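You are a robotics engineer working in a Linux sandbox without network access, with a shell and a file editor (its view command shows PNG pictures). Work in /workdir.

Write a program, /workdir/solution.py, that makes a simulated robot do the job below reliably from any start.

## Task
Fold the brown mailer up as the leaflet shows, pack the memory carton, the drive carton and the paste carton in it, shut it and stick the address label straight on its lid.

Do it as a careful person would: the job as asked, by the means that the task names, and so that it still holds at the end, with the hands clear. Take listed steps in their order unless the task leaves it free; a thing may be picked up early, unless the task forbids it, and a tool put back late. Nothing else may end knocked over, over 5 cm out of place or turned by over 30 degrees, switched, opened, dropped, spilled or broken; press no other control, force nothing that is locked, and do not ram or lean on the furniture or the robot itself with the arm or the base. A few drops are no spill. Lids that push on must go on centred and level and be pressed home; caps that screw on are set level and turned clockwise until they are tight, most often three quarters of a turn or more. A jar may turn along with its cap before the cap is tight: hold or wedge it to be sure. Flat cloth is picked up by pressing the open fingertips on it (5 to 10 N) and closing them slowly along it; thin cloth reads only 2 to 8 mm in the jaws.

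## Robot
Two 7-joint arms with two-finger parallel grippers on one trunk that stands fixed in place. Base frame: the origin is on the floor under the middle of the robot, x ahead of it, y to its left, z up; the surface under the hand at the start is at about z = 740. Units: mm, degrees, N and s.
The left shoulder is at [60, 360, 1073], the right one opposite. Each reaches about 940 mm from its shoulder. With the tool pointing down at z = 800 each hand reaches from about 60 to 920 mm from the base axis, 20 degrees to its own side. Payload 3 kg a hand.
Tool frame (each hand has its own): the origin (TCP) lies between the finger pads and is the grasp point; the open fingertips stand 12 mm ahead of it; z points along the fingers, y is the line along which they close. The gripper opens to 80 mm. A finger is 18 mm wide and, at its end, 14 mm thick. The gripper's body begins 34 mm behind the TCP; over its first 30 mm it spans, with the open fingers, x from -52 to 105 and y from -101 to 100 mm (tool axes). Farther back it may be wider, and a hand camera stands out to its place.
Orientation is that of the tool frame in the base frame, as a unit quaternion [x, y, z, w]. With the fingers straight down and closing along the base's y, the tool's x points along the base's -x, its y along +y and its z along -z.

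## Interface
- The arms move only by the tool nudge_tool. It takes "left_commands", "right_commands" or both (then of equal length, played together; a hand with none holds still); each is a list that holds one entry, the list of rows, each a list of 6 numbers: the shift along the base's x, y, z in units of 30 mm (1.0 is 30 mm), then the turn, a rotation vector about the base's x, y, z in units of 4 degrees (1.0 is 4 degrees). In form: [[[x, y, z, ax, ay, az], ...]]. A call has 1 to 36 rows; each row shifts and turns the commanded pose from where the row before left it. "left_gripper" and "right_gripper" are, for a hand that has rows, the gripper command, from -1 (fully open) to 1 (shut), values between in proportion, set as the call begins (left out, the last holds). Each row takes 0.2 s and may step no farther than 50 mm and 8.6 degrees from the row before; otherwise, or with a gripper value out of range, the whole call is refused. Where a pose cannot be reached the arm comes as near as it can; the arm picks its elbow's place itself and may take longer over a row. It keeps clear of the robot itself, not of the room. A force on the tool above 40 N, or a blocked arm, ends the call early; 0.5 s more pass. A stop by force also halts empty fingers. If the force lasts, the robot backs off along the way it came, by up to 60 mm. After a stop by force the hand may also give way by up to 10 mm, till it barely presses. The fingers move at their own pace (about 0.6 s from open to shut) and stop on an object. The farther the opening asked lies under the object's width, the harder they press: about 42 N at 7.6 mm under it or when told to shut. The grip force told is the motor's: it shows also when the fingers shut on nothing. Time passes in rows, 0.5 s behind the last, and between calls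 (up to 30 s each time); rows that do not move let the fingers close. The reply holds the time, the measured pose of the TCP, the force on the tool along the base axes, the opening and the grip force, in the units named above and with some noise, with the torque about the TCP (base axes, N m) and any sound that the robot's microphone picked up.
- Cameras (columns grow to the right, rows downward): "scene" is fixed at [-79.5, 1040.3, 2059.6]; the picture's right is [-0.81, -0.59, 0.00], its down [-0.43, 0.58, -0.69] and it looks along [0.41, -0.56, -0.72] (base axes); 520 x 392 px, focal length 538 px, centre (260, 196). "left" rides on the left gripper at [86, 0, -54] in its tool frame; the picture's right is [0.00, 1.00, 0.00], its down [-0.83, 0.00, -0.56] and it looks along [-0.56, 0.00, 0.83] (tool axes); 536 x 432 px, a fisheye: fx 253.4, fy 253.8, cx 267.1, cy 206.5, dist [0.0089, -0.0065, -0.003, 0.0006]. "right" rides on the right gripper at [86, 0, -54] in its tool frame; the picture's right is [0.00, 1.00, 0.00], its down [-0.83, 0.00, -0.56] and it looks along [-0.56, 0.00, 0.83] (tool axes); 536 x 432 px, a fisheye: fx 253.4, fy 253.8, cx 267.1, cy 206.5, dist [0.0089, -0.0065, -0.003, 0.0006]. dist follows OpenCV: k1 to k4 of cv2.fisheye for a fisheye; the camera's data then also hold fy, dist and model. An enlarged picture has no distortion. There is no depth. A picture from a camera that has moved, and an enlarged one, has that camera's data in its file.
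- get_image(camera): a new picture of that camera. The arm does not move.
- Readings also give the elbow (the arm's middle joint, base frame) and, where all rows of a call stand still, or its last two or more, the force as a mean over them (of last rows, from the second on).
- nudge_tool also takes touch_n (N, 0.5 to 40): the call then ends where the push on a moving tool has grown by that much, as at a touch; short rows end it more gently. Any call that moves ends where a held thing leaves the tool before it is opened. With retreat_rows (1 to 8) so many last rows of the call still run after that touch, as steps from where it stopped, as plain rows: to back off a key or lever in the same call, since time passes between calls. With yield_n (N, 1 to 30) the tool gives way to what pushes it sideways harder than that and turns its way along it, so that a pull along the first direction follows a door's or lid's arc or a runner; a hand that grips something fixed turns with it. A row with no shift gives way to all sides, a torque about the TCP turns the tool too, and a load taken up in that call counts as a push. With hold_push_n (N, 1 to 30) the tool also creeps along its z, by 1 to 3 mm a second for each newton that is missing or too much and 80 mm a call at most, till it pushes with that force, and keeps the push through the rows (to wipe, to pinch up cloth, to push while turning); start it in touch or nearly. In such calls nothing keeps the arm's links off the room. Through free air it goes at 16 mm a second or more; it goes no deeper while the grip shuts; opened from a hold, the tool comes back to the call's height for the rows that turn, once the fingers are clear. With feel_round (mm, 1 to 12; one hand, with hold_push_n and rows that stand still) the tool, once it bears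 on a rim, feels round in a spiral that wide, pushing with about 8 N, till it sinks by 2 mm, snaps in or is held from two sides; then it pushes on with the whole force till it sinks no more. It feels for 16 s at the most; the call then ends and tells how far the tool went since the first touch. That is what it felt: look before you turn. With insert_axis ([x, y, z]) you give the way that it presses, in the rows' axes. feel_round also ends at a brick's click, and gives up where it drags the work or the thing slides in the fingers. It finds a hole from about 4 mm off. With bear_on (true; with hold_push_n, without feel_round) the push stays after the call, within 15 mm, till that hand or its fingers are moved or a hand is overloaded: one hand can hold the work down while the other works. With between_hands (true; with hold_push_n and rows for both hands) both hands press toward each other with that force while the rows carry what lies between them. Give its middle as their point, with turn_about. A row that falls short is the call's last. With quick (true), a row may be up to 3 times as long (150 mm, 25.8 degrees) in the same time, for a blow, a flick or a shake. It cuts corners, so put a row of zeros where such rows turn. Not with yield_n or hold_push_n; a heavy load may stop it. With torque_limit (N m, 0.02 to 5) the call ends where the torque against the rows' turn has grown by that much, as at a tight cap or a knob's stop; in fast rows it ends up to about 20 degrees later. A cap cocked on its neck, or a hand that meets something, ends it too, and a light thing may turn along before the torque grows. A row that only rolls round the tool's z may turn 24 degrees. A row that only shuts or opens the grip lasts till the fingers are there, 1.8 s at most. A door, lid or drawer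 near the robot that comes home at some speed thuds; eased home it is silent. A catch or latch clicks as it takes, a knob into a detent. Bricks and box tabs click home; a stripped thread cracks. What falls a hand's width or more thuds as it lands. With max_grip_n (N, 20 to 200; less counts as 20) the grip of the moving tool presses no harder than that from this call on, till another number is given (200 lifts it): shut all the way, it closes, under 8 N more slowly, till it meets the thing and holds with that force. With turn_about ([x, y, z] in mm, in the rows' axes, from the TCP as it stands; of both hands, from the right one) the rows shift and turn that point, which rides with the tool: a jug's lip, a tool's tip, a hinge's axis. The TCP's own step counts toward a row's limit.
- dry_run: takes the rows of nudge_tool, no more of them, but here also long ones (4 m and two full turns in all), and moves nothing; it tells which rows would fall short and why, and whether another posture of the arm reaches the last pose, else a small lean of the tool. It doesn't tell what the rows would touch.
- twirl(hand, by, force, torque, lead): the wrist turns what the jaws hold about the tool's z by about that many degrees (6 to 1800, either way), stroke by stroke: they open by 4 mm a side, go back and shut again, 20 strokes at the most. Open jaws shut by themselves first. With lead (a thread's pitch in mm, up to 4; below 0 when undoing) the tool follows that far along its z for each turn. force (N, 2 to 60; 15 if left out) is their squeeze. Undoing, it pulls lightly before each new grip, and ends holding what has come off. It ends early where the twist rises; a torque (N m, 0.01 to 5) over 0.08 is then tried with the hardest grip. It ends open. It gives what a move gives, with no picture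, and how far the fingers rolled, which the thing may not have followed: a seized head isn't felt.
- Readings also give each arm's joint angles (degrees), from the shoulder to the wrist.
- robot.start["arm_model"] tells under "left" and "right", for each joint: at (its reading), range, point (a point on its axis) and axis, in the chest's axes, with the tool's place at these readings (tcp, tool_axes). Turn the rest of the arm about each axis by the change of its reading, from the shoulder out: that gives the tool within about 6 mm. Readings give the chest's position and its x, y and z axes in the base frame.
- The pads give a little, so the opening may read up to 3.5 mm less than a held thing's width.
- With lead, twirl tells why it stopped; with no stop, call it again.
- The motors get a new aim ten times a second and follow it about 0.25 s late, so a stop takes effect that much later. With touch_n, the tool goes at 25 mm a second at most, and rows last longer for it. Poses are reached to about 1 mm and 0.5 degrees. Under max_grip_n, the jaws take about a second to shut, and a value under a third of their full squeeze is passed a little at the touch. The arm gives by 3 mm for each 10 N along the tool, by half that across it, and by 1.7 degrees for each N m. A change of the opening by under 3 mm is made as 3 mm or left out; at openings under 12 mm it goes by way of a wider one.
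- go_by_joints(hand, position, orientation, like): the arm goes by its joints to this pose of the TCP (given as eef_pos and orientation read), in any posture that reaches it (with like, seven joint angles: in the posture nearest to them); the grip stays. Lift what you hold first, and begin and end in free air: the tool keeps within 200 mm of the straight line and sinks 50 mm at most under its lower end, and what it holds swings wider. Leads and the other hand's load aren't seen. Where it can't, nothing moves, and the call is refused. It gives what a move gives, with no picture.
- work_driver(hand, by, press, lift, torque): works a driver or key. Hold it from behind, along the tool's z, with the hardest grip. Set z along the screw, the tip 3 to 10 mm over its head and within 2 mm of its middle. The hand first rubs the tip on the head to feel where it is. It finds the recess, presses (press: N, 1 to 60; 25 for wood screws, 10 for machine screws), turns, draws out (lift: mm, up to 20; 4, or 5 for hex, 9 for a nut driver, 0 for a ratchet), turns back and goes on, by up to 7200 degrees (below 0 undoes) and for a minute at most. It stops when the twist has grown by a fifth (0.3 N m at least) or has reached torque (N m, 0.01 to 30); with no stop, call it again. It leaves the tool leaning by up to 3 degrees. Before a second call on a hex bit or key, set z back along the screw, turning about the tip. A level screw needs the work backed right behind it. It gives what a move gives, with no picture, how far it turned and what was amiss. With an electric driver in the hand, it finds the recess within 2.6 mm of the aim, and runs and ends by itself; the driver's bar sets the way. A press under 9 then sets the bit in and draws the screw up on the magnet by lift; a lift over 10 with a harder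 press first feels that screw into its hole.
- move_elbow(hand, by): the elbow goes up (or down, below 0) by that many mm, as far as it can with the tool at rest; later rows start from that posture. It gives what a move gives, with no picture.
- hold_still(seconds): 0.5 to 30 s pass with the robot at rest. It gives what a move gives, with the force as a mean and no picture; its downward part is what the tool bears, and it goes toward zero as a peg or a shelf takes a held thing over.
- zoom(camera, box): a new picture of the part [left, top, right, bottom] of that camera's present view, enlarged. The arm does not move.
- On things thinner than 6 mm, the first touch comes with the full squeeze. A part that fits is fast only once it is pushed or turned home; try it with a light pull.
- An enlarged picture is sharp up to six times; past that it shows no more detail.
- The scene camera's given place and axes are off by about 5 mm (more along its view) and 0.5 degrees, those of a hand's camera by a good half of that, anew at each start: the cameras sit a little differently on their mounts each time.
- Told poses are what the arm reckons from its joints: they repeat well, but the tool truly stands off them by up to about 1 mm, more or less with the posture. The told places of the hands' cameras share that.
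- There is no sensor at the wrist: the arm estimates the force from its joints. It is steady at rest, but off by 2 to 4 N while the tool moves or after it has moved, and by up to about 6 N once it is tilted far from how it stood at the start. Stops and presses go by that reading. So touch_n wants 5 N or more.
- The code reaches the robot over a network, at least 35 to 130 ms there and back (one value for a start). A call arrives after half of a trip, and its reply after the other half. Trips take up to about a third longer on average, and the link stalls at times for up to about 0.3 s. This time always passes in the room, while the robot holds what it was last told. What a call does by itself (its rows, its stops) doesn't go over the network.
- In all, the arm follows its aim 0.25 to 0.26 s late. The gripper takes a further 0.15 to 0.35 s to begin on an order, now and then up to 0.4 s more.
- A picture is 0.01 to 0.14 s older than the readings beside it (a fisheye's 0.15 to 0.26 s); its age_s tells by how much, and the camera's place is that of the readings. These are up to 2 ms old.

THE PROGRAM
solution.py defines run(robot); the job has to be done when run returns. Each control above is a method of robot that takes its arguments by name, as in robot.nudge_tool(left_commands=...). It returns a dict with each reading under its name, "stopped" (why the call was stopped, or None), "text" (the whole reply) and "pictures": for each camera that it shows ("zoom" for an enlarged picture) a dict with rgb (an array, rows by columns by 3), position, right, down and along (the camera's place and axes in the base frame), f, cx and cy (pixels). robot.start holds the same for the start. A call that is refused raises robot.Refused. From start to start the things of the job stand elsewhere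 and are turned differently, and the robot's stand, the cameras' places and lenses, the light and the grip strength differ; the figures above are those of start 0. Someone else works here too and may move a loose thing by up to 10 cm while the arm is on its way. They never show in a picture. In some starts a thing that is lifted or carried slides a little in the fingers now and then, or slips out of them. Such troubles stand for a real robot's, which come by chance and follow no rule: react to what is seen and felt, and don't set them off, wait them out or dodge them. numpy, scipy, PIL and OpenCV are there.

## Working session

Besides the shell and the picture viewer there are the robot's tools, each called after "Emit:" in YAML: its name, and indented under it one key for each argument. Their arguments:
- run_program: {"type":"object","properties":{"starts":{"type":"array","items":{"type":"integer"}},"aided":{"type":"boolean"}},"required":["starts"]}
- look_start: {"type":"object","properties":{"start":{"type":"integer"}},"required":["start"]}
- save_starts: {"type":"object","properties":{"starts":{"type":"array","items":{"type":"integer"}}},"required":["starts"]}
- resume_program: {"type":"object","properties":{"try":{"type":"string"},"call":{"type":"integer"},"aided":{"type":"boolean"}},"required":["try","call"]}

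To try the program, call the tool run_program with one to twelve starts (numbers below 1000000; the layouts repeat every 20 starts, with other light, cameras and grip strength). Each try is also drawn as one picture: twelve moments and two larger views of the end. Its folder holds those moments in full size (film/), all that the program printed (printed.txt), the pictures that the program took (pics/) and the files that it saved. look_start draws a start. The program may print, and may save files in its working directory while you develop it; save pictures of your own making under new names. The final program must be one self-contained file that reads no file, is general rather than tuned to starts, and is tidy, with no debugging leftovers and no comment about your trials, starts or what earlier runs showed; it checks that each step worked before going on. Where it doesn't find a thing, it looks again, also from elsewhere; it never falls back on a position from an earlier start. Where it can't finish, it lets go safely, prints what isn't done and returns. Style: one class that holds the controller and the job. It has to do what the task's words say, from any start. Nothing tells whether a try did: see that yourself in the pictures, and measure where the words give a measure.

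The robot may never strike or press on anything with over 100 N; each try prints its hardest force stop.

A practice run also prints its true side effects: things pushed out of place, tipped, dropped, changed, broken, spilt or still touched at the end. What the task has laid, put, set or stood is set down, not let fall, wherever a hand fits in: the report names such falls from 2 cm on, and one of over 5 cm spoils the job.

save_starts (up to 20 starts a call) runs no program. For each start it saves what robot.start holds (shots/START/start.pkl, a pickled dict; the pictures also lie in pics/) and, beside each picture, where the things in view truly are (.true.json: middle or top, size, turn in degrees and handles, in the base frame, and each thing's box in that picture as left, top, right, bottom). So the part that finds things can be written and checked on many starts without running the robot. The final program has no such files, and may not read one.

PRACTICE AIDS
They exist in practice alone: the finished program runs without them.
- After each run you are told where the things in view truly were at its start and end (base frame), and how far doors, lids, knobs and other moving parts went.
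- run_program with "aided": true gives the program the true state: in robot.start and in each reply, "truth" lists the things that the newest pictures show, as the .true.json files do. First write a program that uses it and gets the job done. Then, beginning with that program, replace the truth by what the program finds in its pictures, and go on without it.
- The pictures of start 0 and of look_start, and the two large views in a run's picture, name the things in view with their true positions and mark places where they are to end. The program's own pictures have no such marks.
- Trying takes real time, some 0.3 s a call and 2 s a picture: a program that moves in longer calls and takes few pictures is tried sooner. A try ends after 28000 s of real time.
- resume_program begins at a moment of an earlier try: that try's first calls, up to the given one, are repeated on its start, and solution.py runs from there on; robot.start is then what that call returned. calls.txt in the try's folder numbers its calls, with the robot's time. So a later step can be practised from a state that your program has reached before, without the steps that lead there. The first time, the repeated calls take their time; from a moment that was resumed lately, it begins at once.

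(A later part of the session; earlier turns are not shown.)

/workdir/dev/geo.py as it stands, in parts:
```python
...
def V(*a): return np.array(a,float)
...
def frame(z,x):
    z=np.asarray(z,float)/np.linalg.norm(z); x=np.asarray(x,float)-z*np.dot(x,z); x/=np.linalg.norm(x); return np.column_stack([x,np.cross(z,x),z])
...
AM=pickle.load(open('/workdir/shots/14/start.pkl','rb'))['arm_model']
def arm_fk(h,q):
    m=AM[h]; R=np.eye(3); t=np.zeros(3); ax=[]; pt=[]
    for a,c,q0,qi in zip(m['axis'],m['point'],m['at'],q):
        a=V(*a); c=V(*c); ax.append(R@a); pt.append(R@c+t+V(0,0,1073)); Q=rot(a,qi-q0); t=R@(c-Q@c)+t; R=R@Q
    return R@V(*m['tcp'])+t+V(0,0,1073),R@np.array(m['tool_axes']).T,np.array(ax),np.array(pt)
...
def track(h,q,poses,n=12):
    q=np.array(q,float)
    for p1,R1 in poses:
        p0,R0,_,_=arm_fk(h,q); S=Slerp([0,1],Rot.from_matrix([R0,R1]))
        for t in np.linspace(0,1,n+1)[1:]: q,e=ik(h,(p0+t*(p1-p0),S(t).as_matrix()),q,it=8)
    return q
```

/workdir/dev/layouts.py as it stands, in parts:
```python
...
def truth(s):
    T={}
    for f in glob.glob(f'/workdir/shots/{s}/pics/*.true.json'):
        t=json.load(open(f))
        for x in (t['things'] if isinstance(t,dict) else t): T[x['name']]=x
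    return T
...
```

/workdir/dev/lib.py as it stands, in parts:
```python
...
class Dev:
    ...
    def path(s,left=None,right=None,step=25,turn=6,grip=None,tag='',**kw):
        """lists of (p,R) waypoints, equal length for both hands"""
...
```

```bash
cd /workdir; ls runs/063_start11 runs/063_start11/film; cat runs/063_start11/printed.txt | cut -c1-260 | tail -60; ls runs/00[1-4]*; cat dev/geo.py | head -120; cat dev/layouts.py dev/vis.py dev/mont.py
```

```text
runs/063_start11:
a.pkl
a.png
b.pkl
b.png
calls.txt
film
film.png
pics
printed.txt
s.pkl
s.png
solution.py

runs/063_start11/film:
00_270s.png
01_286s.png
02_286s.png
03_299s.png
04_316s.png
05_316s.png
06_333s.png
07_333s.png
08_351s.png
09_372s.png
10_372s.png
11_372s.png
[2] seat t274 l(-5.1,94.8,45.0) F(-6,4,21) w9 j-69,20 BW=88 FW=86 LFE=90 LIW=120 LOW=90 LWT=60 L=10 RBE=86 RFE=90 RLW=3 | M [481, 74, 741] -90 t0  
    NEW ["left joints allow a turn about the tool's z of: [290.0, -40.0]"]
  !! 3 left err 2.9 0.4 heard: click, click
[3] open13 t276 l(-5.1,93.2,38.4) F(-4,-1,29) w13 j-72,22 BW=89 FW=88 LFE=90 LIW=90 LOW=90 LWT=91 L=9 RBE=86 RFE=90 RLW=2 | M [481, 74, 741] -90 t0  heard: click, click
    NEW ['heard: click, click']
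[4] open30 t278 l(-5.2,93.4,38.8) F(-1,-1,-1) w30 j-72,22 BW=89 FW=88 LFE=90 LIW=90 LOW=90 LWT=90 L=9 RBE=86 RFE=90 RLW=2 | M [481, 74, 742] -90 t0  
[5] eased t279 l(-5.0,93.5,38.7) F(1,-3,10) w30 j-75,23 BW=89 FW=88 LFE=90 LIW=90 LOW=90 LWT=90 L=9 RBE=86 RFE=90 RLW=2 | M [481, 74, 741] -90 t0  
  !! 6 left err 5.7 0.2 
[6] open t281 l(-5.6,93.5,39.1) F(-1,0,-1) w40 j-76,23 BW=89 FW=88 LFE=90 LIW=90 LOW=90 LWT=90 L=9 RBE=86 RFE=90 RLW=2 | M [481, 74, 742] -90 t0  
  !! 7 left err 4.6 0.0 
[7] up t282 l(-5.4,95.9,105.2) F(-2,1,-1) w40 j-60,27 BW=89 FW=88 LFE=90 LIW=90 LOW=90 LWT=90 L=9 RBE=86 RFE=90 RLW=2 | M [481, 74, 742] -90 t0  
[12] left corner t290 l(50.5,83.9,169.3) F(-2,-0,-2) w3 j-56,29 BW=89 LFE=90 LIW=90 LLW=2 LOW=90 LWT=90 L=7 RBE=86 RFE=90 | M [485, 74, 742] -91 t0  
  !! 13 right err 2.6 1.3 
[15] seated t295 l(61.6,83.2,169.6) F(-2,1,9) w3 j-50,34 BW=90 LFE=90 LIW=90 LOW=90 LWT=90 RBE=86 RFE=90 RLW=17 | M [484, 73, 742] -90 t0  
  !! 16 right err 3.6 1.2 
[16] unfold t298 r(99.1,-132.2,147.7) F(0,-1,0) w44 j24,17 BW=90 LFE=90 LIW=90 LOW=90 LWT=90 RBE=86 RFE=90 RLW=-19 | M [487, 71, 742] -88 t0  
[17] off t299 r(61.7,-180.2,185.5) F(3,0,-0) w44 j27,21 BW=90 LFE=90 LIW=90 LOW=90 LWT=90 RBE=86 RLW=2 | M [484, 72, 742] -90 t0  
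dz0.6 e-0.7,-0.7 F8 r1.2
[25] lift t312 r(-0.9,-233.7,61.4) F(-1,-4,1) w0 j14,20 LIW=90 LOW=90 LWT=90 RBE=86 RFE=90 RIW=30 RLW=2 RWT=15 | M [485, 76, 741] -90 t0  
[29] lift2 t318 r(-0.2,-225.0,65.8) F(0,-3,3) w0 j14,20 LIW=90 LOW=90 LWT=90 RBE=86 RFE=90 RIW=37 RLW=2 ROW=4 RWT=14 | M [485, 75, 741] -90 t0  
[30] arc t320 r(0.2,-160.9,69.2) F(-0,-1,2) w0 j12,24 LIW=90 LOW=90 LWT=90 RBE=86 RFE=90 RIW=106 RLW=2 ROW=2 RWT=12 | M [485, 75, 741] -90 t0  
[32] free t323 r(-0.3,-235.0,84.7) F(1,1,0) w0 j11,22 LIW=90 LOW=90 LWT=90 RBE=86 RFE=90 RIW=56 RLW=2 | M [485, 75, 742] -90 t0  
[34] insert t326 r(-0.4,-194.1,53.2) F(1,-1,0) w45 j87,10 LIW=90 LOW=90 LWT=90 RBE=86 RFE=90 RIW=56 RLW=2 | M [485, 75, 742] -90 t0  
[36] grasp t329 r(-0.3,-195.6,53.4) F(1,-2,2) w3 j86,10 LIW=90 LOW=90 LWT=90 RBE=86 RFE=90 RIW=62 RLW=2 ROW=2 RWT=3 | M [484, 75, 742] -90 t0  
[37] carry50 t331 r(-0.3,-137.9,111.6) F(2,-4,4) w3 j3,29 LIW=90 LOW=90 LWT=90 RBE=86 RFE=90 RIW=48 RLW=2 ROW=51 RWT=2 | M [484, 75, 742] -90 t0  
[38] carry t333 r(-0.3,-75.2,123.3) F(2,-4,3) w3 j-4,52 BW=89 FW=88 LWT=90 RBE=90 RFE=90 RIW=28 RLW=2 ROW=90 | M [484, 75, 741] -90 t0  
[42] rest t342 r(-0.1,-135.9,158.9) F(2,2,1) w58 j-1,31 LIW=90 LOW=90 LWT=90 RBE=86 RFE=90 RIW=44 RLW=2 ROW=48 | M [484, 75, 742] -90 t0  
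CALL 42
[44] s1 t347 r(-6.1,-137.8,67.4) F(3,-3,4) w59 j111,41 LIW=90 LOW=90 LWT=90 RBE=87 RFE=90 RIW=90 RLW=2 ROW=65 RWT=6 | M [484, 74, 741] -90 t0  
[45] s2 t348 r(-6.5,-92.6,76.4) F(1,-2,0) w58 j103,25 BW=89 FW=88 LWT=89 RBE=90 RFE=90 RIW=80 RLW=2 ROW=90 RWT=5 | M [484, 74, 741] -90 t0  
[46] s3 t350 r(-5.8,-74.4,71.4) F(1,-8,6) w60 j57,16 BW=89 FW=88 LWT=89 RBE=90 RFE=90 RIW=95 RLW=2 ROW=90 RWT=7 | M [484, 75, 741] -90 t0  
[47] s5 t351 r(-5.8,-79.3,50.6) F(0,-4,5) w41 j42,22 BW=89 FW=88 LWT=89 RBE=90 RFE=90 RIW=128 RLW=2 ROW=90 RWT=9 | M [485, 77, 741] -91 t0  
[48] s6 t353 r(-5.8,-88.9,47.6) F(4,-8,6) w21 j44,21 BW=89 FW=88 LWT=89 RBE=90 RFE=90 RIW=135 RLW=2 ROW=90 RWT=25 | M [485, 76, 741] -91 t0  
  STOP 49 stopped in row 3 (right hand): the held thing left the tool; the commanded pose is now the measured one
[49] pinch t354 r(-6.6,-95.1,45.6) F(0,-4,4) w12 j44,21 BW=89 FW=88 LWT=89 RBE=90 RFE=90 RIW=129 RLW=2 ROW=90 RWT=43 | M [484, 75, 742] -90 t0 stopped in row 3 (right hand): the held thing left the tool; the comma 

    NEW ["right joints allow a turn about the tool's z of: [120.0, -290.0]", 'stopped in row 3 (right hand): the held thing left the tool; the commanded pose is now the measured one']
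[50] seat t356 r(-6.3,-96.5,44.6) F(-3,-8,19) w9 j44,20 BW=89 FW=88 LWT=89 RBE=90 RFE=90 RIW=122 RLW=2 ROW=90 RWT=58 | M [484, 75, 742] -90 t0  
  !! 51 right err 3.6 0.3 heard: click, click
[51] open13 t357 r(-6.4,-94.1,38.3) F(-5,-5,25) w15 j45,20 BW=89 FW=89 LWT=89 RBE=90 RFE=90 RIW=90 RLW=2 ROW=90 RWT=91 | M [484, 75, 742] -90 t0  heard: click, click
    NEW ['heard: click, click']
[52] open30 t360 r(-6.9,-95.2,38.9) F(0,1,1) w30 j44,20 BW=90 FW=89 LWT=89 RBE=90 RFE=90 RIW=90 RLW=2 ROW=90 RWT=89 | M [484, 73, 742] -90 t0  
[53] eased t361 r(-6.6,-94.9,38.9) F(-0,-1,7) w30 j45,20 BW=90 FW=89 LWT=89 RBE=90 RFE=90 RIW=90 RLW=2 ROW=90 RWT=89 | M [484, 73, 742] -90 t0  
  !! 54 right err 5.9 0.2 
[54] open t363 r(-6.8,-94.7,39.0) F(1,-1,0) w40 j45,20 BW=90 FW=89 LWT=89 RBE=90 RFE=90 RIW=90 RLW=2 ROW=90 RWT=89 | M [484, 73, 742] -90 t0  
  !! 55 right err 3.9 0.0 
[55] up t364 r(-7.3,-95.6,105.2) F(-0,1,-1) w40 j34,26 BW=90 FW=89 LWT=89 RBE=90 RFE=90 RIW=90 RLW=2 ROW=90 RWT=89 | M [484, 73, 742] -90 t0  
  !! 56 left err 2.8 0.2 
[58] end t366 l(61.1,137.7,210.3) F(-2,-0,-2) w50 j-45,43 BW=90 FW=89 RBE=90 RFE=90 RIW=90 RLW=2 ROW=90 RWT=89 | M [484, 73, 741] -90 t0  
[59]  t372 l(61.1,137.8,210.6) F(-1,1,0) w50 j-44,43 BW=90 FW=89 RBE=90 RFE=90 RIW=90 RLW=2 ROW=90 RWT=89 | M [484, 73, 741] -90 t0  
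runs/002_start14:
b_scene.png
c_zoom.png
calls.txt
d_zoom.png
e_zoom.png
f_zoom.png
film
film.png
g_zoom.png
h_zoom.png
i_zoom.png
pics
printed.txt
solution.py

runs/003_start5:
calls.txt
film
film.png
g0.pkl
g0.png
g1.pkl
g1.png
g2.pkl
g2.png
g3.pkl
g3.png
g4.pkl
g4.png
g5.pkl
g5.png
leaf.pkl
leaf.png
leaf0.pkl
leaf0.png
leaf1.pkl
leaf1.png
leaf2.pkl
leaf2.png
leaf3.pkl
leaf3.png
leaf4.pkl
leaf4.png
pics
printed.txt
solution.py
top.pkl
top.png
top0.pkl
top0.png
top1.pkl
top1.png
top2.pkl
top2.png
top3.pkl
top3.png
top4.pkl
top4.png

runs/004_start14:
a0.pkl
a0.png
a1.pkl
a1.png
a2.pkl
a2.png
a3.pkl
a3.png
a4.pkl
a4.png
b.pkl
b.png
calls.txt
film
film.png
pics
printed.txt
solution.py
import numpy as np, pickle, cv2
from scipy.spatial.transform import Rotation as Rot
np.set_printoptions(precision=1, suppress=True, linewidth=200)
X,Y,Z=np.eye(3)
def V(*a): return np.array(a,float)
def rot(a,d): return Rot.from_rotvec(np.asarray(a,float)/np.linalg.norm(a)*np.radians(d)).as_matrix()
def mir(p): return [(u,-v) for u,v in p]
def rect(u0,u1,v0,v1): return [(u0,v0),(u1,v0),(u1,v1),(u0,v1)]
ear=[(60,95.5),(60,146),(63,148.5),(108,148.5),(122,124),(123.5,95.5)]
wing=[(128,87),(130,100),(138,115),(153,132),(174,147),(208,147),(228,87)]
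# name: parent, hinge point, axis, polygon
PAN={'B':(None,None,None,rect(-56.5,56.5,-98,98)),
 'FW':('B',(-56.5,0),Y,rect(-125.5,-56.5,-95.5,95.5)),'BW':('B',(56.5,0),-Y,rect(56.5,124.5,-95.5,95.5)),
 'L':('BW',(124.5,0),-Y,rect(124.5,234,-87.5,87.5)),
 'T':('L',(234,0),-Y,[(234,-83),(278,-83),(291,-76),(296.5,-63),(296.5,63),(291,76),(278,83),(234,83)])}
for s,n in ((1,'L'),(-1,'R')):
    m=(lambda p:p) if s>0 else mir
    PAN[n+'BE']=('BW',(0,s*95.2),s*X,m(ear)); PAN[n+'FE']=('FW',(0,s*95.2),s*X,m([(-u,v) for u,v in ear]))
    PAN[n+'LW']=('L',(0,s*87),s*X,m(wing))
    PAN[n+'OW']=('B',(0,s*98),s*X,m(rect(-58.5,58.5,98,166.3))); PAN[n+'WT']=(n+'OW',(0,s*166.3),s*X,m(rect(-58.5,58.5,166.3,173.1)))
    PAN[n+'IW']=(n+'WT',(0,s*173.1),s*X,m([(-54,173.1),(54,173.1),(51,240.5),(-51,240.5)]))
def sample(poly,step=7):
    p=np.array(poly,float); out=[]
    for a,b in zip(p,np.roll(p,-1,0)):
        n=max(1,int(np.linalg.norm(b-a)/3.5)); out+=[a+(b-a)*k/n for k in range(n)]
    lo,hi=p.min(0),p.max(0)
    for u in np.arange(lo[0]+3,hi[0],step):
        for v in np.arange(lo[1]+3,hi[1],step):
            if cv2.pointPolygonTest(p.astype(np.float32),(float(u),float(v)),False)>0: out.append((u,v))
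    return np.column_stack([np.array(out),np.full(len(out),1.35)])
PTS={n:sample(v[3]) for n,v in PAN.items()}
def fk(A):
    T={}
    for n,(par,h,ax,_) in PAN.items():
        if par is None: T[n]=(np.eye(3),np.zeros(3)); continue
        R=rot(ax,A.get(n,0)); c=V(*h,1.35); Rp,tp=T[par]; T[n]=(Rp@R,Rp@(c-R@c)+tp)
    return T
def cloud(A): T=fk(A); return {n:PTS[n]@T[n][0].T+T[n][1] for n in PAN}
def box(p,c,h,r=0):
    q=np.abs(p-c)-(np.array(h)-r); return np.linalg.norm(np.maximum(q,0),axis=1)+np.minimum(q.max(1),0)-r
def caps(p,a,b,r):
    a,b=V(*a),V(*b); t=np.clip((p-a)@(b-a)/((b-a)@(b-a)),0,1); return np.linalg.norm(p-a-t[:,None]*(b-a),axis=1)-r
def parts(p,g):
    out={}
    for s,n in ((1,'f+'),(-1,'f-')):
        th=14+12*np.clip((12-p[:,2])/46,0,1); q=np.column_stack([np.abs(p[:,0])-9,np.abs(s*p[:,1]-g/2-th/2)-th/2,np.abs(p[:,2]+11)-23])
        out[n]=np.linalg.norm(np.maximum(q,0),axis=1)+np.minimum(q.max(1),0)
    out['body']=box(p,V(0,0,-67),(31.5,101,33),8); out['block']=box(p,V(-41,0,-65),(11,18,23))
    out['cam']=np.minimum(box(p,V(90,0,-54),(16,14,18),3),caps(p,(31,0,-98),(88,0,-58),6))
    r=np.hypot(p[:,0],p[:,1]); out['wrist']=np.minimum(np.maximum(r-47,np.abs(p[:,2]+180)-80),box(p,V(0,0,-118),(32,90,18),10))
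    return out
def corners(g):
    c=[(x,s*y,12) for x in(-9,9) for s in(1,-1) for y in(g/2,g/2+14)]
    b=[(x,y,z) for x in(-29,29) for y in(-98,98) for z in(-36,-98)]
    return {'f':np.array(c),'body':np.array(b,float),'cam':np.array([(x,y,z) for x in(75,105) for y in(-14,14) for z in(-36,-72)],float),'block':np.array([(-52,y,z) for y in(-18,18) for z in(-42,-88)],float)}
def clear(pose,g,C,skip=()):
    """sorted list of (clearance, part, panel)"""
    p,R=pose; names=list(C); allp=np.vstack([C[n] for n in names]); idx=np.cumsum([0]+[len(C[n]) for n in names])
    S=parts((allp-p)@R,g); out=[]
    for k,dv in S.items():
        m=np.minimum.reduceat(dv,idx[:-1])
        out+=[(float(x)-1.35,k,n) for x,n in zip(m,names) if (k,n) not in skip]
    for k,c in corners(g).items():
        if (k,'table') not in skip: out.append((float((c@R.T+p)[:,2].min()),k,'table'))
    return sorted(out)
def show(c,n=4): return ' '.join(f'{k}/{p}:{x:.0f}' for x,k,p in c[:n])
def frame(z,x):
    z=np.asarray(z,float)/np.linalg.norm(z); x=np.asarray(x,float)-z*np.dot(x,z); x/=np.linalg.norm(x); return np.column_stack([x,np.cross(z,x),z])
class Fake:
    M=np.eye(3); O=np.zeros(3)
    def P(s,u,v,z): return V(u,v,z)
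    def tool(s,xdir,tilt=0):
        x=V(*xdir); x/=np.linalg.norm(x); return frame(-Z*np.cos(np.radians(tilt))-x*np.sin(np.radians(tilt)),x)
AM=pickle.load(open('/workdir/shots/14/start.pkl','rb'))['arm_model']
def arm_fk(h,q):
    m=AM[h]; R=np.eye(3); t=np.zeros(3); ax=[]; pt=[]
    for a,c,q0,qi in zip(m['axis'],m['point'],m['at'],q):
        a=V(*a); c=V(*c); ax.append(R@a); pt.append(R@c+t+V(0,0,1073)); Q=rot(a,qi-q0); t=R@(c-Q@c)+t; R=R@Q
    return R@V(*m['tcp'])+t+V(0,0,1073),R@np.array(m['tool_axes']).T,np.array(ax),np.array(pt)
def ik(h,pose,q,it=40,centre=0.0):
    lim=np.array(AM[h]['range']); q=np.array(q,float); mid=lim.mean(1); half=(lim[:,1]-lim[:,0])/2
    for _ in range(it):
        p,R,ax,pt=arm_fk(h,q); e=np.r_[(pose[0]-p)/300,Rot.from_matrix(pose[1]@R.T).as_rotvec()]
        J=np.vstack([np.cross(ax,p-pt).T/300,ax.T]); Ji=J.T@np.linalg.inv(J@J.T+1e-3*np.eye(6))
        x=(q-mid)/half; dq=Ji@e*min(1,.3/max(np.linalg.norm(e),1e-9))-centre*(np.eye(7)-Ji@J)@(x**7)
        q=np.clip(q+np.degrees(dq),lim[:,0],lim[:,1])
        if np.linalg.norm(e)<1e-3 and not centre: break
    return q,np.linalg.norm(e)*300
def ik1(h,pose,q,j1,it=60):
    """IK with the first joint fixed"""
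    lim=np.array(AM[h]['range']); q=np.array(q,float); q0=q[0]
    for k in range(it):
        q[0]=q0+(j1-q0)*min(1,(k+1)/20)
        p,R,ax,pt=arm_fk(h,q); e=np.r_[(pose[0]-p)/300,Rot.from_matrix(pose[1]@R.T).as_rotvec()]
        J=np.vstack([np.cross(ax,p-pt).T/300,ax.T])[:,1:]
        q[1:]=np.clip(q[1:]+np.degrees(J.T@np.linalg.solve(J@J.T+1e-3*np.eye(6),e)*min(1,.3/max(np.linalg.norm(e),1e-9))),lim[1:,0],lim[1:,1])
    return q,np.linalg.norm(e)*300
def seg(a,b,n=12): return a+np.linspace(0,1,n)[:,None]*(b-a)
def arm_caps(h,q):
    p,R,ax,pt=arm_fk(h,q); w=pt[4]; a5=ax[4]*np.sign(ax[4]@(w-pt[3])); n=ax[5]*(-1 if h=='left' else 1); z=R[:,2]
    return {'fore':(seg(pt[3],w-230*a5),60),'plate':(seg(w+85*n,w-190*a5+70*n),40),'w5':(seg(w-10*n,w+80*n),52),'l6':(seg(w,p-207*z),46),'col':(seg(p-120*z,p-225*z),46),
            'hand':(seg(p-68*z-70*R[:,1],p-68*z+70*R[:,1]),34),'block':(seg(p-55*z-35*R[:,0],p-78*z-35*R[:,0]),18),'cam':(seg(p-54*z+90*R[:,0],p-95*z+30*R[:,0]),16),'l7':(seg(p-120*z+55*R[:,0],p-135*z+55*R[:,0]),30)}
def arm_gap(ql,qr):
    A,B=arm_caps('left',ql),arm_caps('right',qr)
    return sorted((float(np.linalg.norm(a[:,None]-b[None],axis=2).min()-ra-rb),i,j) for i,(a,ra) in A.items() for j,(b,rb) in B.items())
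from scipy.spatial.transform import Slerp
def track(h,q,poses,n=12):
    q=np.array(q,float)
    for p1,R1 in poses:
        p0,R0,_,_=arm_fk(h,q); S=Slerp([0,1],Rot.from_matrix([R0,R1]))
        for t in np.linspace(0,1,n+1)[1:]: q,e=ik(h,(p0+t*(p1-p0),S(t).as_matrix()),q,it=8)
    return q
import json,glob,sys,numpy as np
from PIL import Image,ImageDraw
sys.path.insert(0,'/workdir/dev')
import geo,pickle
from vis import project
import cv2
def truth(s):
    T={}
    for f in glob.glob(f'/workdir/shots/{s}/pics/*.true.json'):
        t=json.load(open(f))
        for x in (t['things'] if isinstance(t,dict) else t): T[x['name']]=x
    return T
def poly(x):
    a=np.radians(x['yaw']); w,h=x['size'][0]/2,x['size'][1]/2
    return [(x['centre'][0]+i*w*np.cos(a)-j*h*np.sin(a),x['centre'][1]+i*w*np.sin(a)+j*h*np.cos(a)) for i,j in((1,1),(1,-1),(-1,-1),(-1,1))]
if __name__=='__main__':
    sc=3.6; W,H=int(1150/sc),int(950/sc); M=Image.new('RGB',(W*5,H*4))
    for s in range(20):
        st=pickle.load(open(f'/workdir/shots/{s}/start.pkl','rb')); T=truth(s)
        ys,xs=np.meshgrid(620-np.arange(W)*sc,1100-np.arange(H)*sc); P=np.stack([xs,ys,np.full_like(xs,740)],-1)
        def warp(n):
            c=st['pictures'][n]; u,v=project(c,P); return cv2.remap(np.asarray(c['rgb']).astype(np.uint8),u.astype(np.float32),v.astype(np.float32),cv2.INTER_LINEAR)
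        im=Image.fromarray(np.where((ys>0)[...,None],warp('left'),warp('right'))); d=ImageDraw.Draw(im)
        px=lambda p:[((620-y)/sc,(1100-x)/sc) for x,y in p]
        for n,c in (('label feeder','yellow'),('address label','white'),('memory carton','lime'),('drive carton','cyan'),('paste carton','red')):
            if n in T: d.polygon(px(poly(T[n])),outline=c)
        m=T['brown mailer']; R=geo.rot(geo.Z,m['yaw']+90)[:2,:2]
        for n,v in geo.PAN.items(): d.polygon(px([R@np.array(p)+m['centre'][:2] for p in v[3]]),outline='orange')
        d.text((3,3),f"{s} ({m['centre'][0]:.0f},{m['centre'][1]:.0f}) {m['yaw']+90:.0f}",fill='red'); M.paste(im,((s%5)*W,(s//5)*H))
    M.save('/tmp/z.png')
import numpy as np, pickle, cv2
from PIL import Image
def project(p,P):
    d=np.asarray(P,float)-np.array(p['position']); x=d@np.array(p['right']); y=d@np.array(p['down']); z=d@np.array(p['along'])
    if p.get('model')=='fisheye':
        r=np.hypot(x,y)+1e-9; t=np.arctan2(r,z); k=p['dist']; t2=t*t
        td=t*(1+t2*(k[0]+t2*(k[1]+t2*(k[2]+t2*k[3]))))
        return p['cx']+p['f']*td*x/r, p['cy']+p['fy']*td*y/r
    return p['cx']+p['f']*x/z, p['cy']+p.get('fy',p['f'])*y/z
def ortho(p,O,A,B,ra,rb,res):
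    a=np.arange(ra[0],ra[1],res); b=np.arange(rb[0],rb[1],res)
    P=O+a[None,:,None]*A+b[:,None,None]*B
    u,v=project(p,P)
    return cv2.remap(np.asarray(p['rgb']).astype(np.uint8),(u-.5).astype(np.float32),(v-.5).astype(np.float32),cv2.INTER_LINEAR)
import sys,glob,os
from PIL import Image, ImageDraw
# mont.py rundir cols scale names...
d=sys.argv[1]
if d=='last': d=sorted(glob.glob('/workdir/runs/*'))[-1]
elif not os.path.isdir(d): d=glob.glob(f'/workdir/runs/{d}*')[0]
cols=int(sys.argv[2]); sc=float(sys.argv[3])
fs=[]
for n in sys.argv[4:]: fs+=sorted(glob.glob(f'{d}/{n}.png'))
ims=[Image.open(f).convert('RGB') for f in fs]
w=int(max(i.size[0] for i in ims)*sc); h=int(max(i.size[1] for i in ims)*sc)
M=Image.new('RGB',(w*cols,h*((len(ims)+cols-1)//cols)))
for k,i in enumerate(ims):
    i=i.resize((int(i.size[0]*sc),int(i.size[1]*sc)),Image.LANCZOS); ImageDraw.Draw(i).text((3,3),os.path.basename(fs[k])[:-4],fill=(255,255,0))
    M.paste(i,((k%cols)*w,(k//cols)*h))
M.save('/tmp/z.png'); print(d,len(ims))
```

View /workdir/start0/pics/000_scene.png

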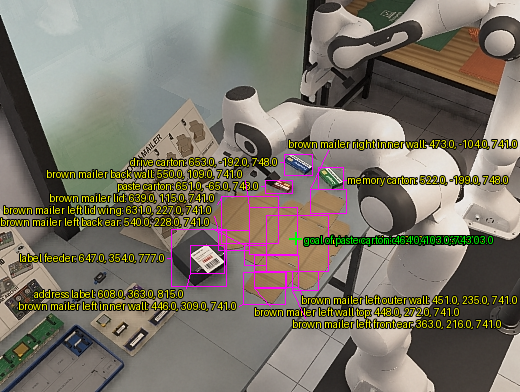

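```bash
cd /workdir; python -c "
from PIL import Image
ims=[Image.open(f).convert('RGB') for f in ['runs/063_start11/b.png','runs/063_start11/a.png','runs/003_start5/leaf3.png','runs/003_start5/leaf4.png']]
print([i.size for i in ims])
w=max(i.size[0] for i in ims);h=max(i.size[1] for i in ims)
M=Image.new('RGB',(2*w,2*h))
for k,i in enumerate(ims): M.paste(i,((k%2)*w,(k//2)*h))
M.save('/tmp/z.png')"; python - <<'E'
import sys; sys.path.insert(0,'/workdir/dev')
from layouts import truth
T=truth(11)
for n in ('address label','label feeder','memory carton','drive carton','paste carton','brown mailer'): print(T[n])
E
```

```text
[(536, 432), (536, 432), (536, 536), (536, 536)]
{'name': 'address label', 'centre': [685.0, 341.0, 815.0], 'size': [60.0, 85.0, 0.0], 'yaw': -119.0, 'tilt': 0, 'foot_top_z': [814.0, 816.0], 'box': [351, 249, 416, 290]}Traceback (most recent call last):
  File "<stdin>", line 4, in <module>
KeyError: 'label feeder'
```

View /tmp/z.png

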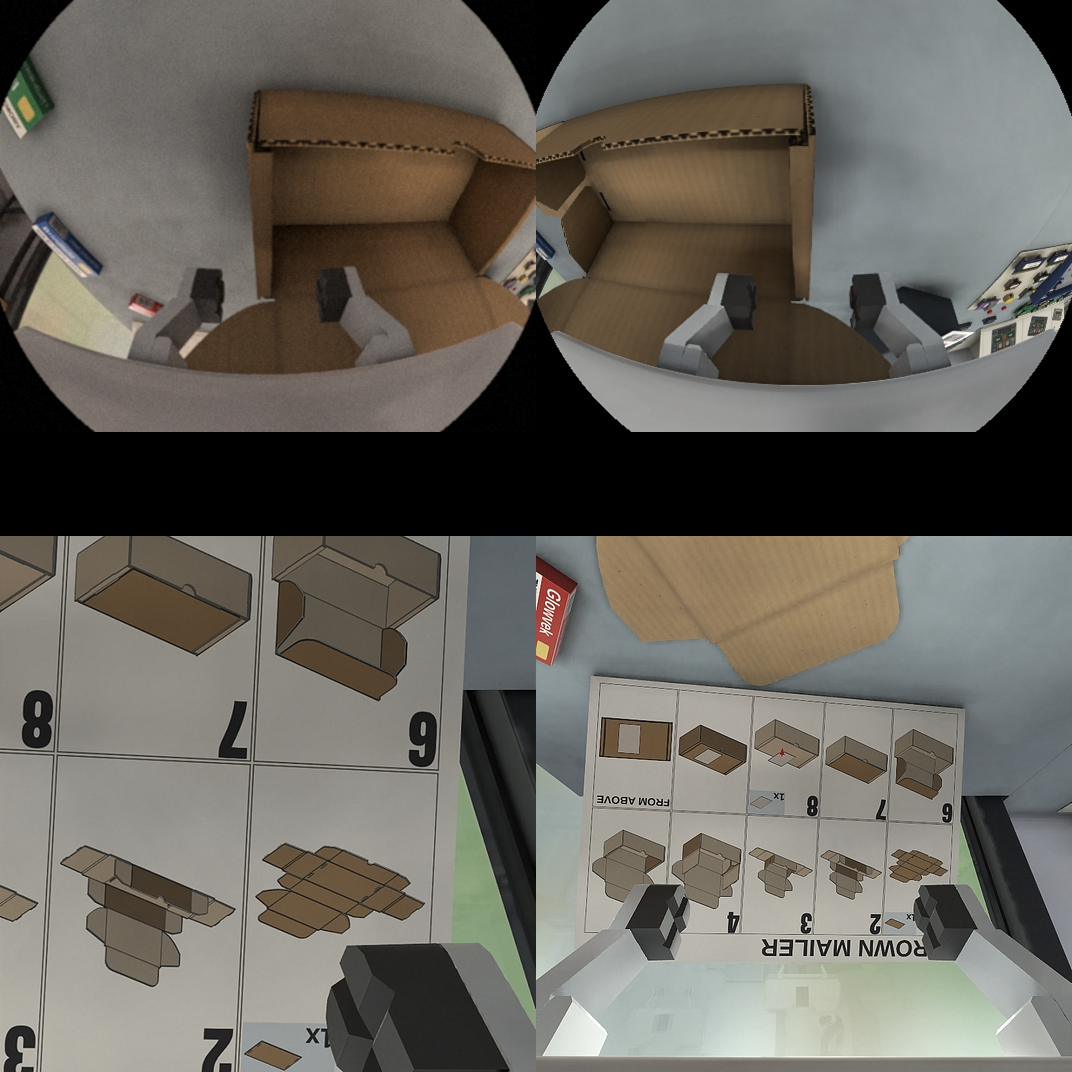

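```bash
cd /workdir; python - <<'E'
import sys,json,glob; sys.path.insert(0,'/workdir/dev')
import numpy as np
from layouts import truth
t=json.load(open(glob.glob('/workdir/shots/0/pics/*scene.true.json')[0]))
print(type(t), list(t.keys()) if isinstance(t,dict) else '')
if isinstance(t,dict):
    for k in t:
        if k!='things': print(k,t[k])
T=truth(0)
for n in ('address label','label feeder','memory carton','drive carton','paste carton','brown mailer'): print(T.get(n))
import geo
print(geo.AM['left']['range'],geo.AM['right']['range'])
for s in range(20):
    T=truth(s); l=T.get('address label'); f=T.get('label feeder'); m=T['brown mailer']
    print(s,m['centre'][:2],m['yaw']+90,'| label',l and l['centre'],l and l['yaw'],'| feeder',f and f['centre'][:2],f and f['yaw'], l and f and round(np.degrees(np.arctan2(l['centre'][1]-f['centre'][1],l['centre'][0]-f['centre'][0]))), [ (T[n]['centre'][:2],T[n]['yaw']) if n in T else None for n in ('memory carton','drive carton','paste carton')])
E
```

```text
<class 'dict'> ['time_s', 'things']
time_s 0.0
{'name': 'address label', 'centre': [608.0, 363.0, 815.0], 'size': [60.0, 85.0, 0.0], 'yaw': -102.0, 'tilt': 0, 'foot_top_z': [814.0, 816.0], 'box': [315, 135, 375, 198]}
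{'name': 'label feeder', 'centre': [647.0, 354.0, 777.0], 'size': [120.0, 118.0, 75.0], 'yaw': -102.0, 'tilt': 0, 'foot_top_z': [740.0, 815.0], 'box': [284, 135, 380, 227]}
{'name': 'memory carton', 'centre': [522.0, -199.0, 748.0], 'size': [85.0, 46.0, 16.0], 'yaw': -25.0, 'tilt': 0, 'foot_top_z': [740.0, 756.0], 'box': [27, 96, 61, 153]}
{'name': 'drive carton', 'centre': [653.0, -192.0, 748.0], 'size': [98.0, 40.0, 16.0], 'yaw': -8.0, 'tilt': 0, 'foot_top_z': [740.0, 756.0], 'box': [48, 156, 79, 204]}
{'name': 'paste carton', 'centre': [651.0, -65.0, 748.0], 'size': [90.0, 28.0, 17.0], 'yaw': -176.0, 'tilt': 0, 'foot_top_z': [740.0, 757.0], 'box': [88, 154, 121, 201]}
{'name': 'brown mailer', 'centre': [460.0, 103.0, 741.0], 'size': [196.0, 113.0, 3.0], 'yaw': -86.0, 'tilt': 0, 'foot_top_z': [740.0, 743.0], 'box': [94, 15, 239, 114]}
[[-164.0, 164.0], [-99.0, 99.0], [-164.0, 164.0], [6.0, 174.0], [-164.0, 164.0], [-33.0, 179.0], [-209.0, 119.0]] [[-164.0, 164.0], [-99.0, 99.0], [-164.0, 164.0], [6.0, 174.0], [-164.0, 164.0], [-33.0, 179.0], [-209.0, 119.0]]
0 [460.0, 103.0] 4.0 | label [608.0, 363.0, 815.0] -102.0 | feeder [647.0, 354.0] -102.0 167 [([522.0, -199.0], -25.0), ([653.0, -192.0], -8.0), ([651.0, -65.0], -176.0)]
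1 [388.0, 141.0] -3.0 | label [647.0, 338.0, 815.0] -105.0 | feeder [686.0, 328.0] -105.0 166 [([341.0, -175.0], 82.0), ([653.0, -170.0], 151.0), ([535.0, -92.0], 70.0)]
2 [508.0, 29.0] -12.0 | label [668.0, 284.0, 815.0] -120.0 | feeder [703.0, 263.0] -120.0 149 [([393.0, -290.0], 100.0), ([588.0, -252.0], -115.0), ([729.0, -265.0], 0.0)]
3 [383.0, 79.0] -30.0 | label [485.0, 377.0, 815.0] -118.0 | feeder [521.0, 359.0] -118.0 153 [([406.0, -164.0], 23.0), ([551.0, -176.0], 10.0), ([672.0, -208.0], 113.0)]
4 [518.0, 129.0] -4.0 | label [687.0, 331.0, 815.0] -97.0 | feeder [727.0, 326.0] -97.0 173 [([495.0, -195.0], 144.0), ([592.0, -245.0], -99.0), ([736.0, -165.0], -42.0)]
5 [457.0, 1.0] 23.0 | label [501.0, 359.0, 815.0] -75.0 | feeder [541.0, 370.0] -75.0 -165 [([296.0, -202.0], -76.0), ([434.0, -274.0], 169.0), ([679.0, -125.0], -44.0)]
6 [476.0, -10.0] 22.0 | label [718.0, 268.0, 815.0] -119.0 | feeder None None None [([768.0, -293.0], 95.0), ([445.0, -287.0], 15.0), ([672.0, -197.0], 24.0)]
7 [535.0, 128.0] 3.0 | label [766.0, 372.0, 815.0] -107.0 | feeder None None None [([494.0, -183.0], -119.0), ([813.0, -50.0], -76.0), ([672.0, -113.0], -36.0)]
8 [343.0, -110.0] -1.0 | label [511.0, 262.0, 815.0] -87.0 | feeder [552.0, 264.0] -87.0 -177 [([429.0, -339.0], -124.0), ([545.0, -325.0], -30.0), ([668.0, -336.0], -167.0)]
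9 [430.0, 127.0] 28.0 | label [578.0, 374.0, 815.0] -55.0 | feeder [611.0, 398.0] -55.0 -144 [([373.0, -178.0], -18.0), ([498.0, -169.0], 161.0), ([661.0, -81.0], -126.0)]
10 [411.0, 53.0] 18.0 | label [618.0, 322.0, 815.0] -56.0 | feeder [651.0, 345.0] -56.0 -145 [([357.0, -206.0], -11.0), ([680.0, -171.0], 90.0), ([574.0, -221.0], 108.0)]
11 [428.0, 93.0] 10.0 | label [685.0, 341.0, 815.0] -119.0 | feeder None None None [([384.0, -212.0], 17.0), ([577.0, -258.0], 14.0), ([723.0, -181.0], 47.0)]
12 [427.0, 105.0] 1.0 | label [652.0, 345.0, 815.0] -95.0 | feeder [692.0, 341.0] -95.0 174 [([746.0, -101.0], 152.0), ([558.0, -110.0], 0.0), ([341.0, -124.0], -93.0)]
13 [568.0, -68.0] 130.0 | label [672.0, 257.0, 815.0] -122.0 | feeder [707.0, 236.0] -122.0 149 [([489.0, -288.0], 101.0), ([744.0, -249.0], 70.0), ([612.0, -288.0], 154.0)]
14 [451.0, 35.0] 8.0 | label [600.0, 312.0, 815.0] -72.0 | feeder [639.0, 325.0] -72.0 -162 [([798.0, -246.0], 85.0), ([484.0, -247.0], 158.0), ([646.0, -228.0], -40.0)]
15 [480.0, 71.0] -2.0 | label [633.0, 307.0, 815.0] -69.0 | feeder None None None [([440.0, -234.0], -49.0), ([635.0, -231.0], -8.0), ([648.0, -135.0], -16.0)]
16 [463.0, 51.0] 11.0 | label [669.0, 344.0, 815.0] -53.0 | feeder [701.0, 369.0] -53.0 -142 [([415.0, -177.0], 100.0), ([813.0, -157.0], -129.0), ([641.0, -157.0], -15.0)]
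17 [495.0, -38.0] 12.0 | label [676.0, 228.0, 815.0] -126.0 | feeder [709.0, 204.0] -126.0 144 [([369.0, -293.0], -94.0), ([476.0, -337.0], -151.0), ([663.0, -260.0], 66.0)]
18 [388.0, 242.0] 2.0 | label [629.0, 455.0, 815.0] -110.0 | feeder [668.0, 441.0] -110.0 160 [([350.0, -108.0], 171.0), ([519.0, -49.0], -63.0), ([612.0, -5.0], -55.0)]
19 [566.0, 58.0] -14.0 | label [757.0, 285.0, 815.0] -72.0 | feeder [795.0, 297.0] -72.0 -162 [([468.0, -249.0], 46.0), ([658.0, -222.0], -10.0), ([816.0, -218.0], 65.0)]
```

```bash
cd /workdir; tail -5 runs/063_start11/calls.txt | cut -c1-200; python dev/layouts.py
```

```text
215 363.7 s nudge_tool
216 365.2 s nudge_tool
217 366.2 s nudge_tool
218 366.2 s get_image
219 372.0 s hold_still
```

View /tmp/z.png

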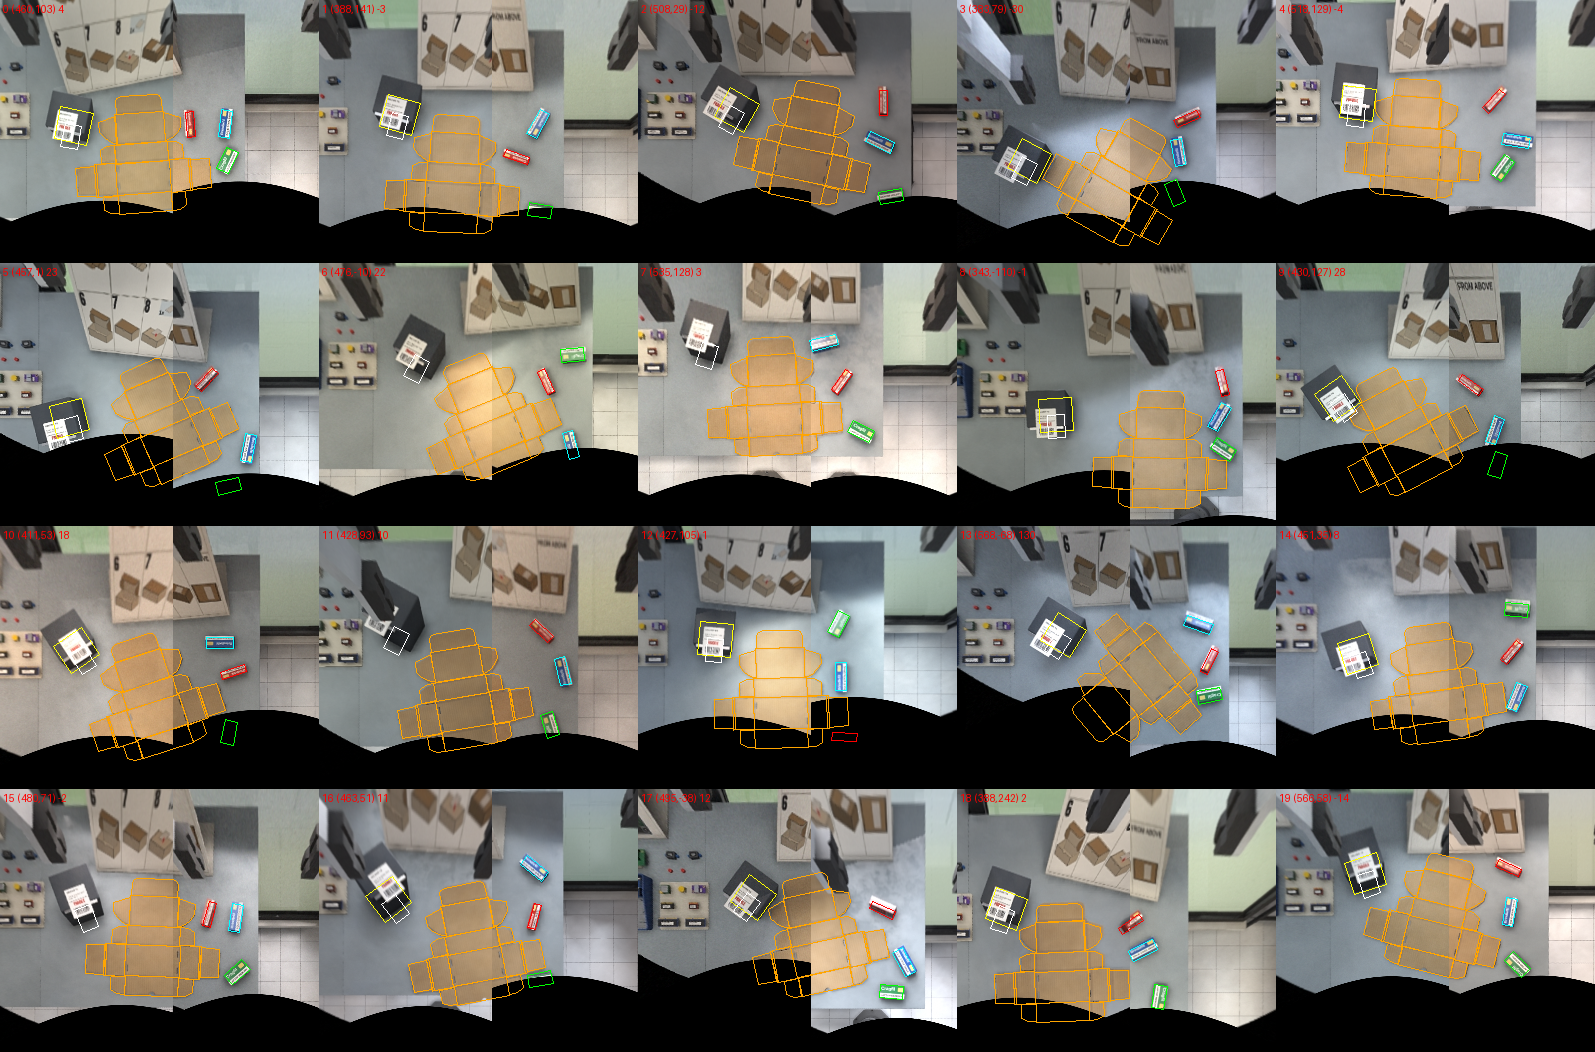

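```bash
cd /workdir; python - <<'E'
import sys,pickle; sys.path.insert(0,'/workdir/dev')
import numpy as np, geo
from geo import *
from layouts import truth
for s in (11,3,5,9,13,17,19,8,18):
    T=truth(s); l=T['address label']; a=np.radians(l['yaw']+90); f=V(np.cos(a),np.sin(a),0); side=np.cross(Z,f)
    for sg in (1,-1):
        th=np.radians(38); z=f*np.cos(th)-Z*np.sin(th); R=frame(z,sg*side); p=V(*l['centre'])-f*42
        q0=[5.8,-7.8,6.1,127.4,0.9,60.4,11.4]
        p0,R0,_,_=arm_fk('left',q0)
        q=track('left',q0,[(p+Z*150,frame(-Z,sg*side)),(p-z*60+Z*40,R),(p,R)],n=20)
        pp,RR,ax,pt=arm_fk('left',q)
        print(s,sg,q,'err',round(np.linalg.norm(pp-p),1),'elbow',pt[3],'wrist',pt[4])
E
```

```text
11 1 [  63.2   61.2  -65.2  131.5  140.3   67.2 -209. ] err 0.0 elbow [ 259.1  131.7 1195.2] wrist [491.6 360.5 976.5]
11 -1 [-21.2  30.5  18.7 123.2 128.3  25.2 -70.9] err 0.0 elbow [ 281.8  417.8 1305.7] wrist [ 536.4  390.4 1008. ]
3 1 [  81.3  -68.3 -119.1  168.6    3.9  -33.  -184.9] err 15.2 elbow [  84.5  675.8 1152.7] wrist [266.4 393.8 948.7]
3 -1 [  78.7  -73.1 -115.7  168.3   12.8  -33.   -14.4] err 17.7 elbow [  71.7  681.3 1130.5] wrist [275.2 391.8 960.2]
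5 1 [-99.  -64.  124.5 171.    1.1 -33.  -18. ] err 108.9 elbow [ 174.8   69.9 1169.5] wrist [244.3 378.5 936.8]
5 -1 [-130.9  -38.9  151.7  171.3   18.6  -33.   119. ] err 131.3 elbow [ 256.6  192.7 1273.1] wrist [218.3 338.2 910.3]
9 1 [  -1.5   18.7    8.9  143.4 -123.9   42.1   68.8] err 0.0 elbow [ 239.   352.  1346.1] wrist [ 433.1  311.4 1007.1]
9 -1 [-119.9  -46.7  145.5  148.2   45.7  -33.   119. ] err 11.5 elbow [ 238.5  143.4 1240. ] wrist [346.  265.5 882.6]
13 1 [  72.2   58.   -63.6  132.6  142.9   60.9 -209. ] err 0.0 elbow [ 218.2  108.8 1209.2] wrist [479.8 286.5 976.3]
13 -1 [-15.8  30.4  21.7 123.8 138.9  23.2 -78.3] err 0.0 elbow [ 285.7  392.4 1306.9] wrist [ 533.6  322.5 1010.4]
17 1 [  73.1   58.5  -63.4  130.7  141.4   61.8 -209. ] err 0.0 elbow [ 214.6  105.1 1206.4] wrist [486.4 270.9 976.4]
17 -1 [-17.4  32.6  26.  121.4 135.9  21.1 -78.7] err 0.0 elbow [ 293.   395.3 1299.1] wrist [ 542.9  303.4 1010.5]
19 1 [  37.    43.2  -31.5  105.6 -128.6   11.7   75. ] err 0.0 elbow [ 299.5  233.3 1255.4] wrist [ 604.6  259.5 1009.4]
19 -1 [ 51.1  55.7 -37.  120.1  25.5 -25.6 119. ] err 0.0 elbow [ 285.9  159.  1196.4] wrist [503.7 247.6 881.8]
8 1 [-90.9 -61.7 124.8 167.4   0.9 -33.  -22.1] err 101.5 elbow [ 132.5   60.5 1181.3] wrist [263.1 332.5 929.8]
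8 -1 [-119.3  -39.7  150.4  167.5   17.5  -33.   119. ] err 120.0 elbow [ 221.6  155.8 1270.1] wrist [233.7 299.1 904.7]
18 1 [  58.9   65.8  -69.3  140.7  143.    76.2 -209. ] err 0.0 elbow [ 281.   142.6 1175.8] wrist [434.9 444.  976.4]
18 -1 [-17.   23.9   1.3 133.4 127.4  35.  -67.5] err 0.0 elbow [ 254.9  417.8 1328.7] wrist [ 471.8  476.4 1006.5]
```

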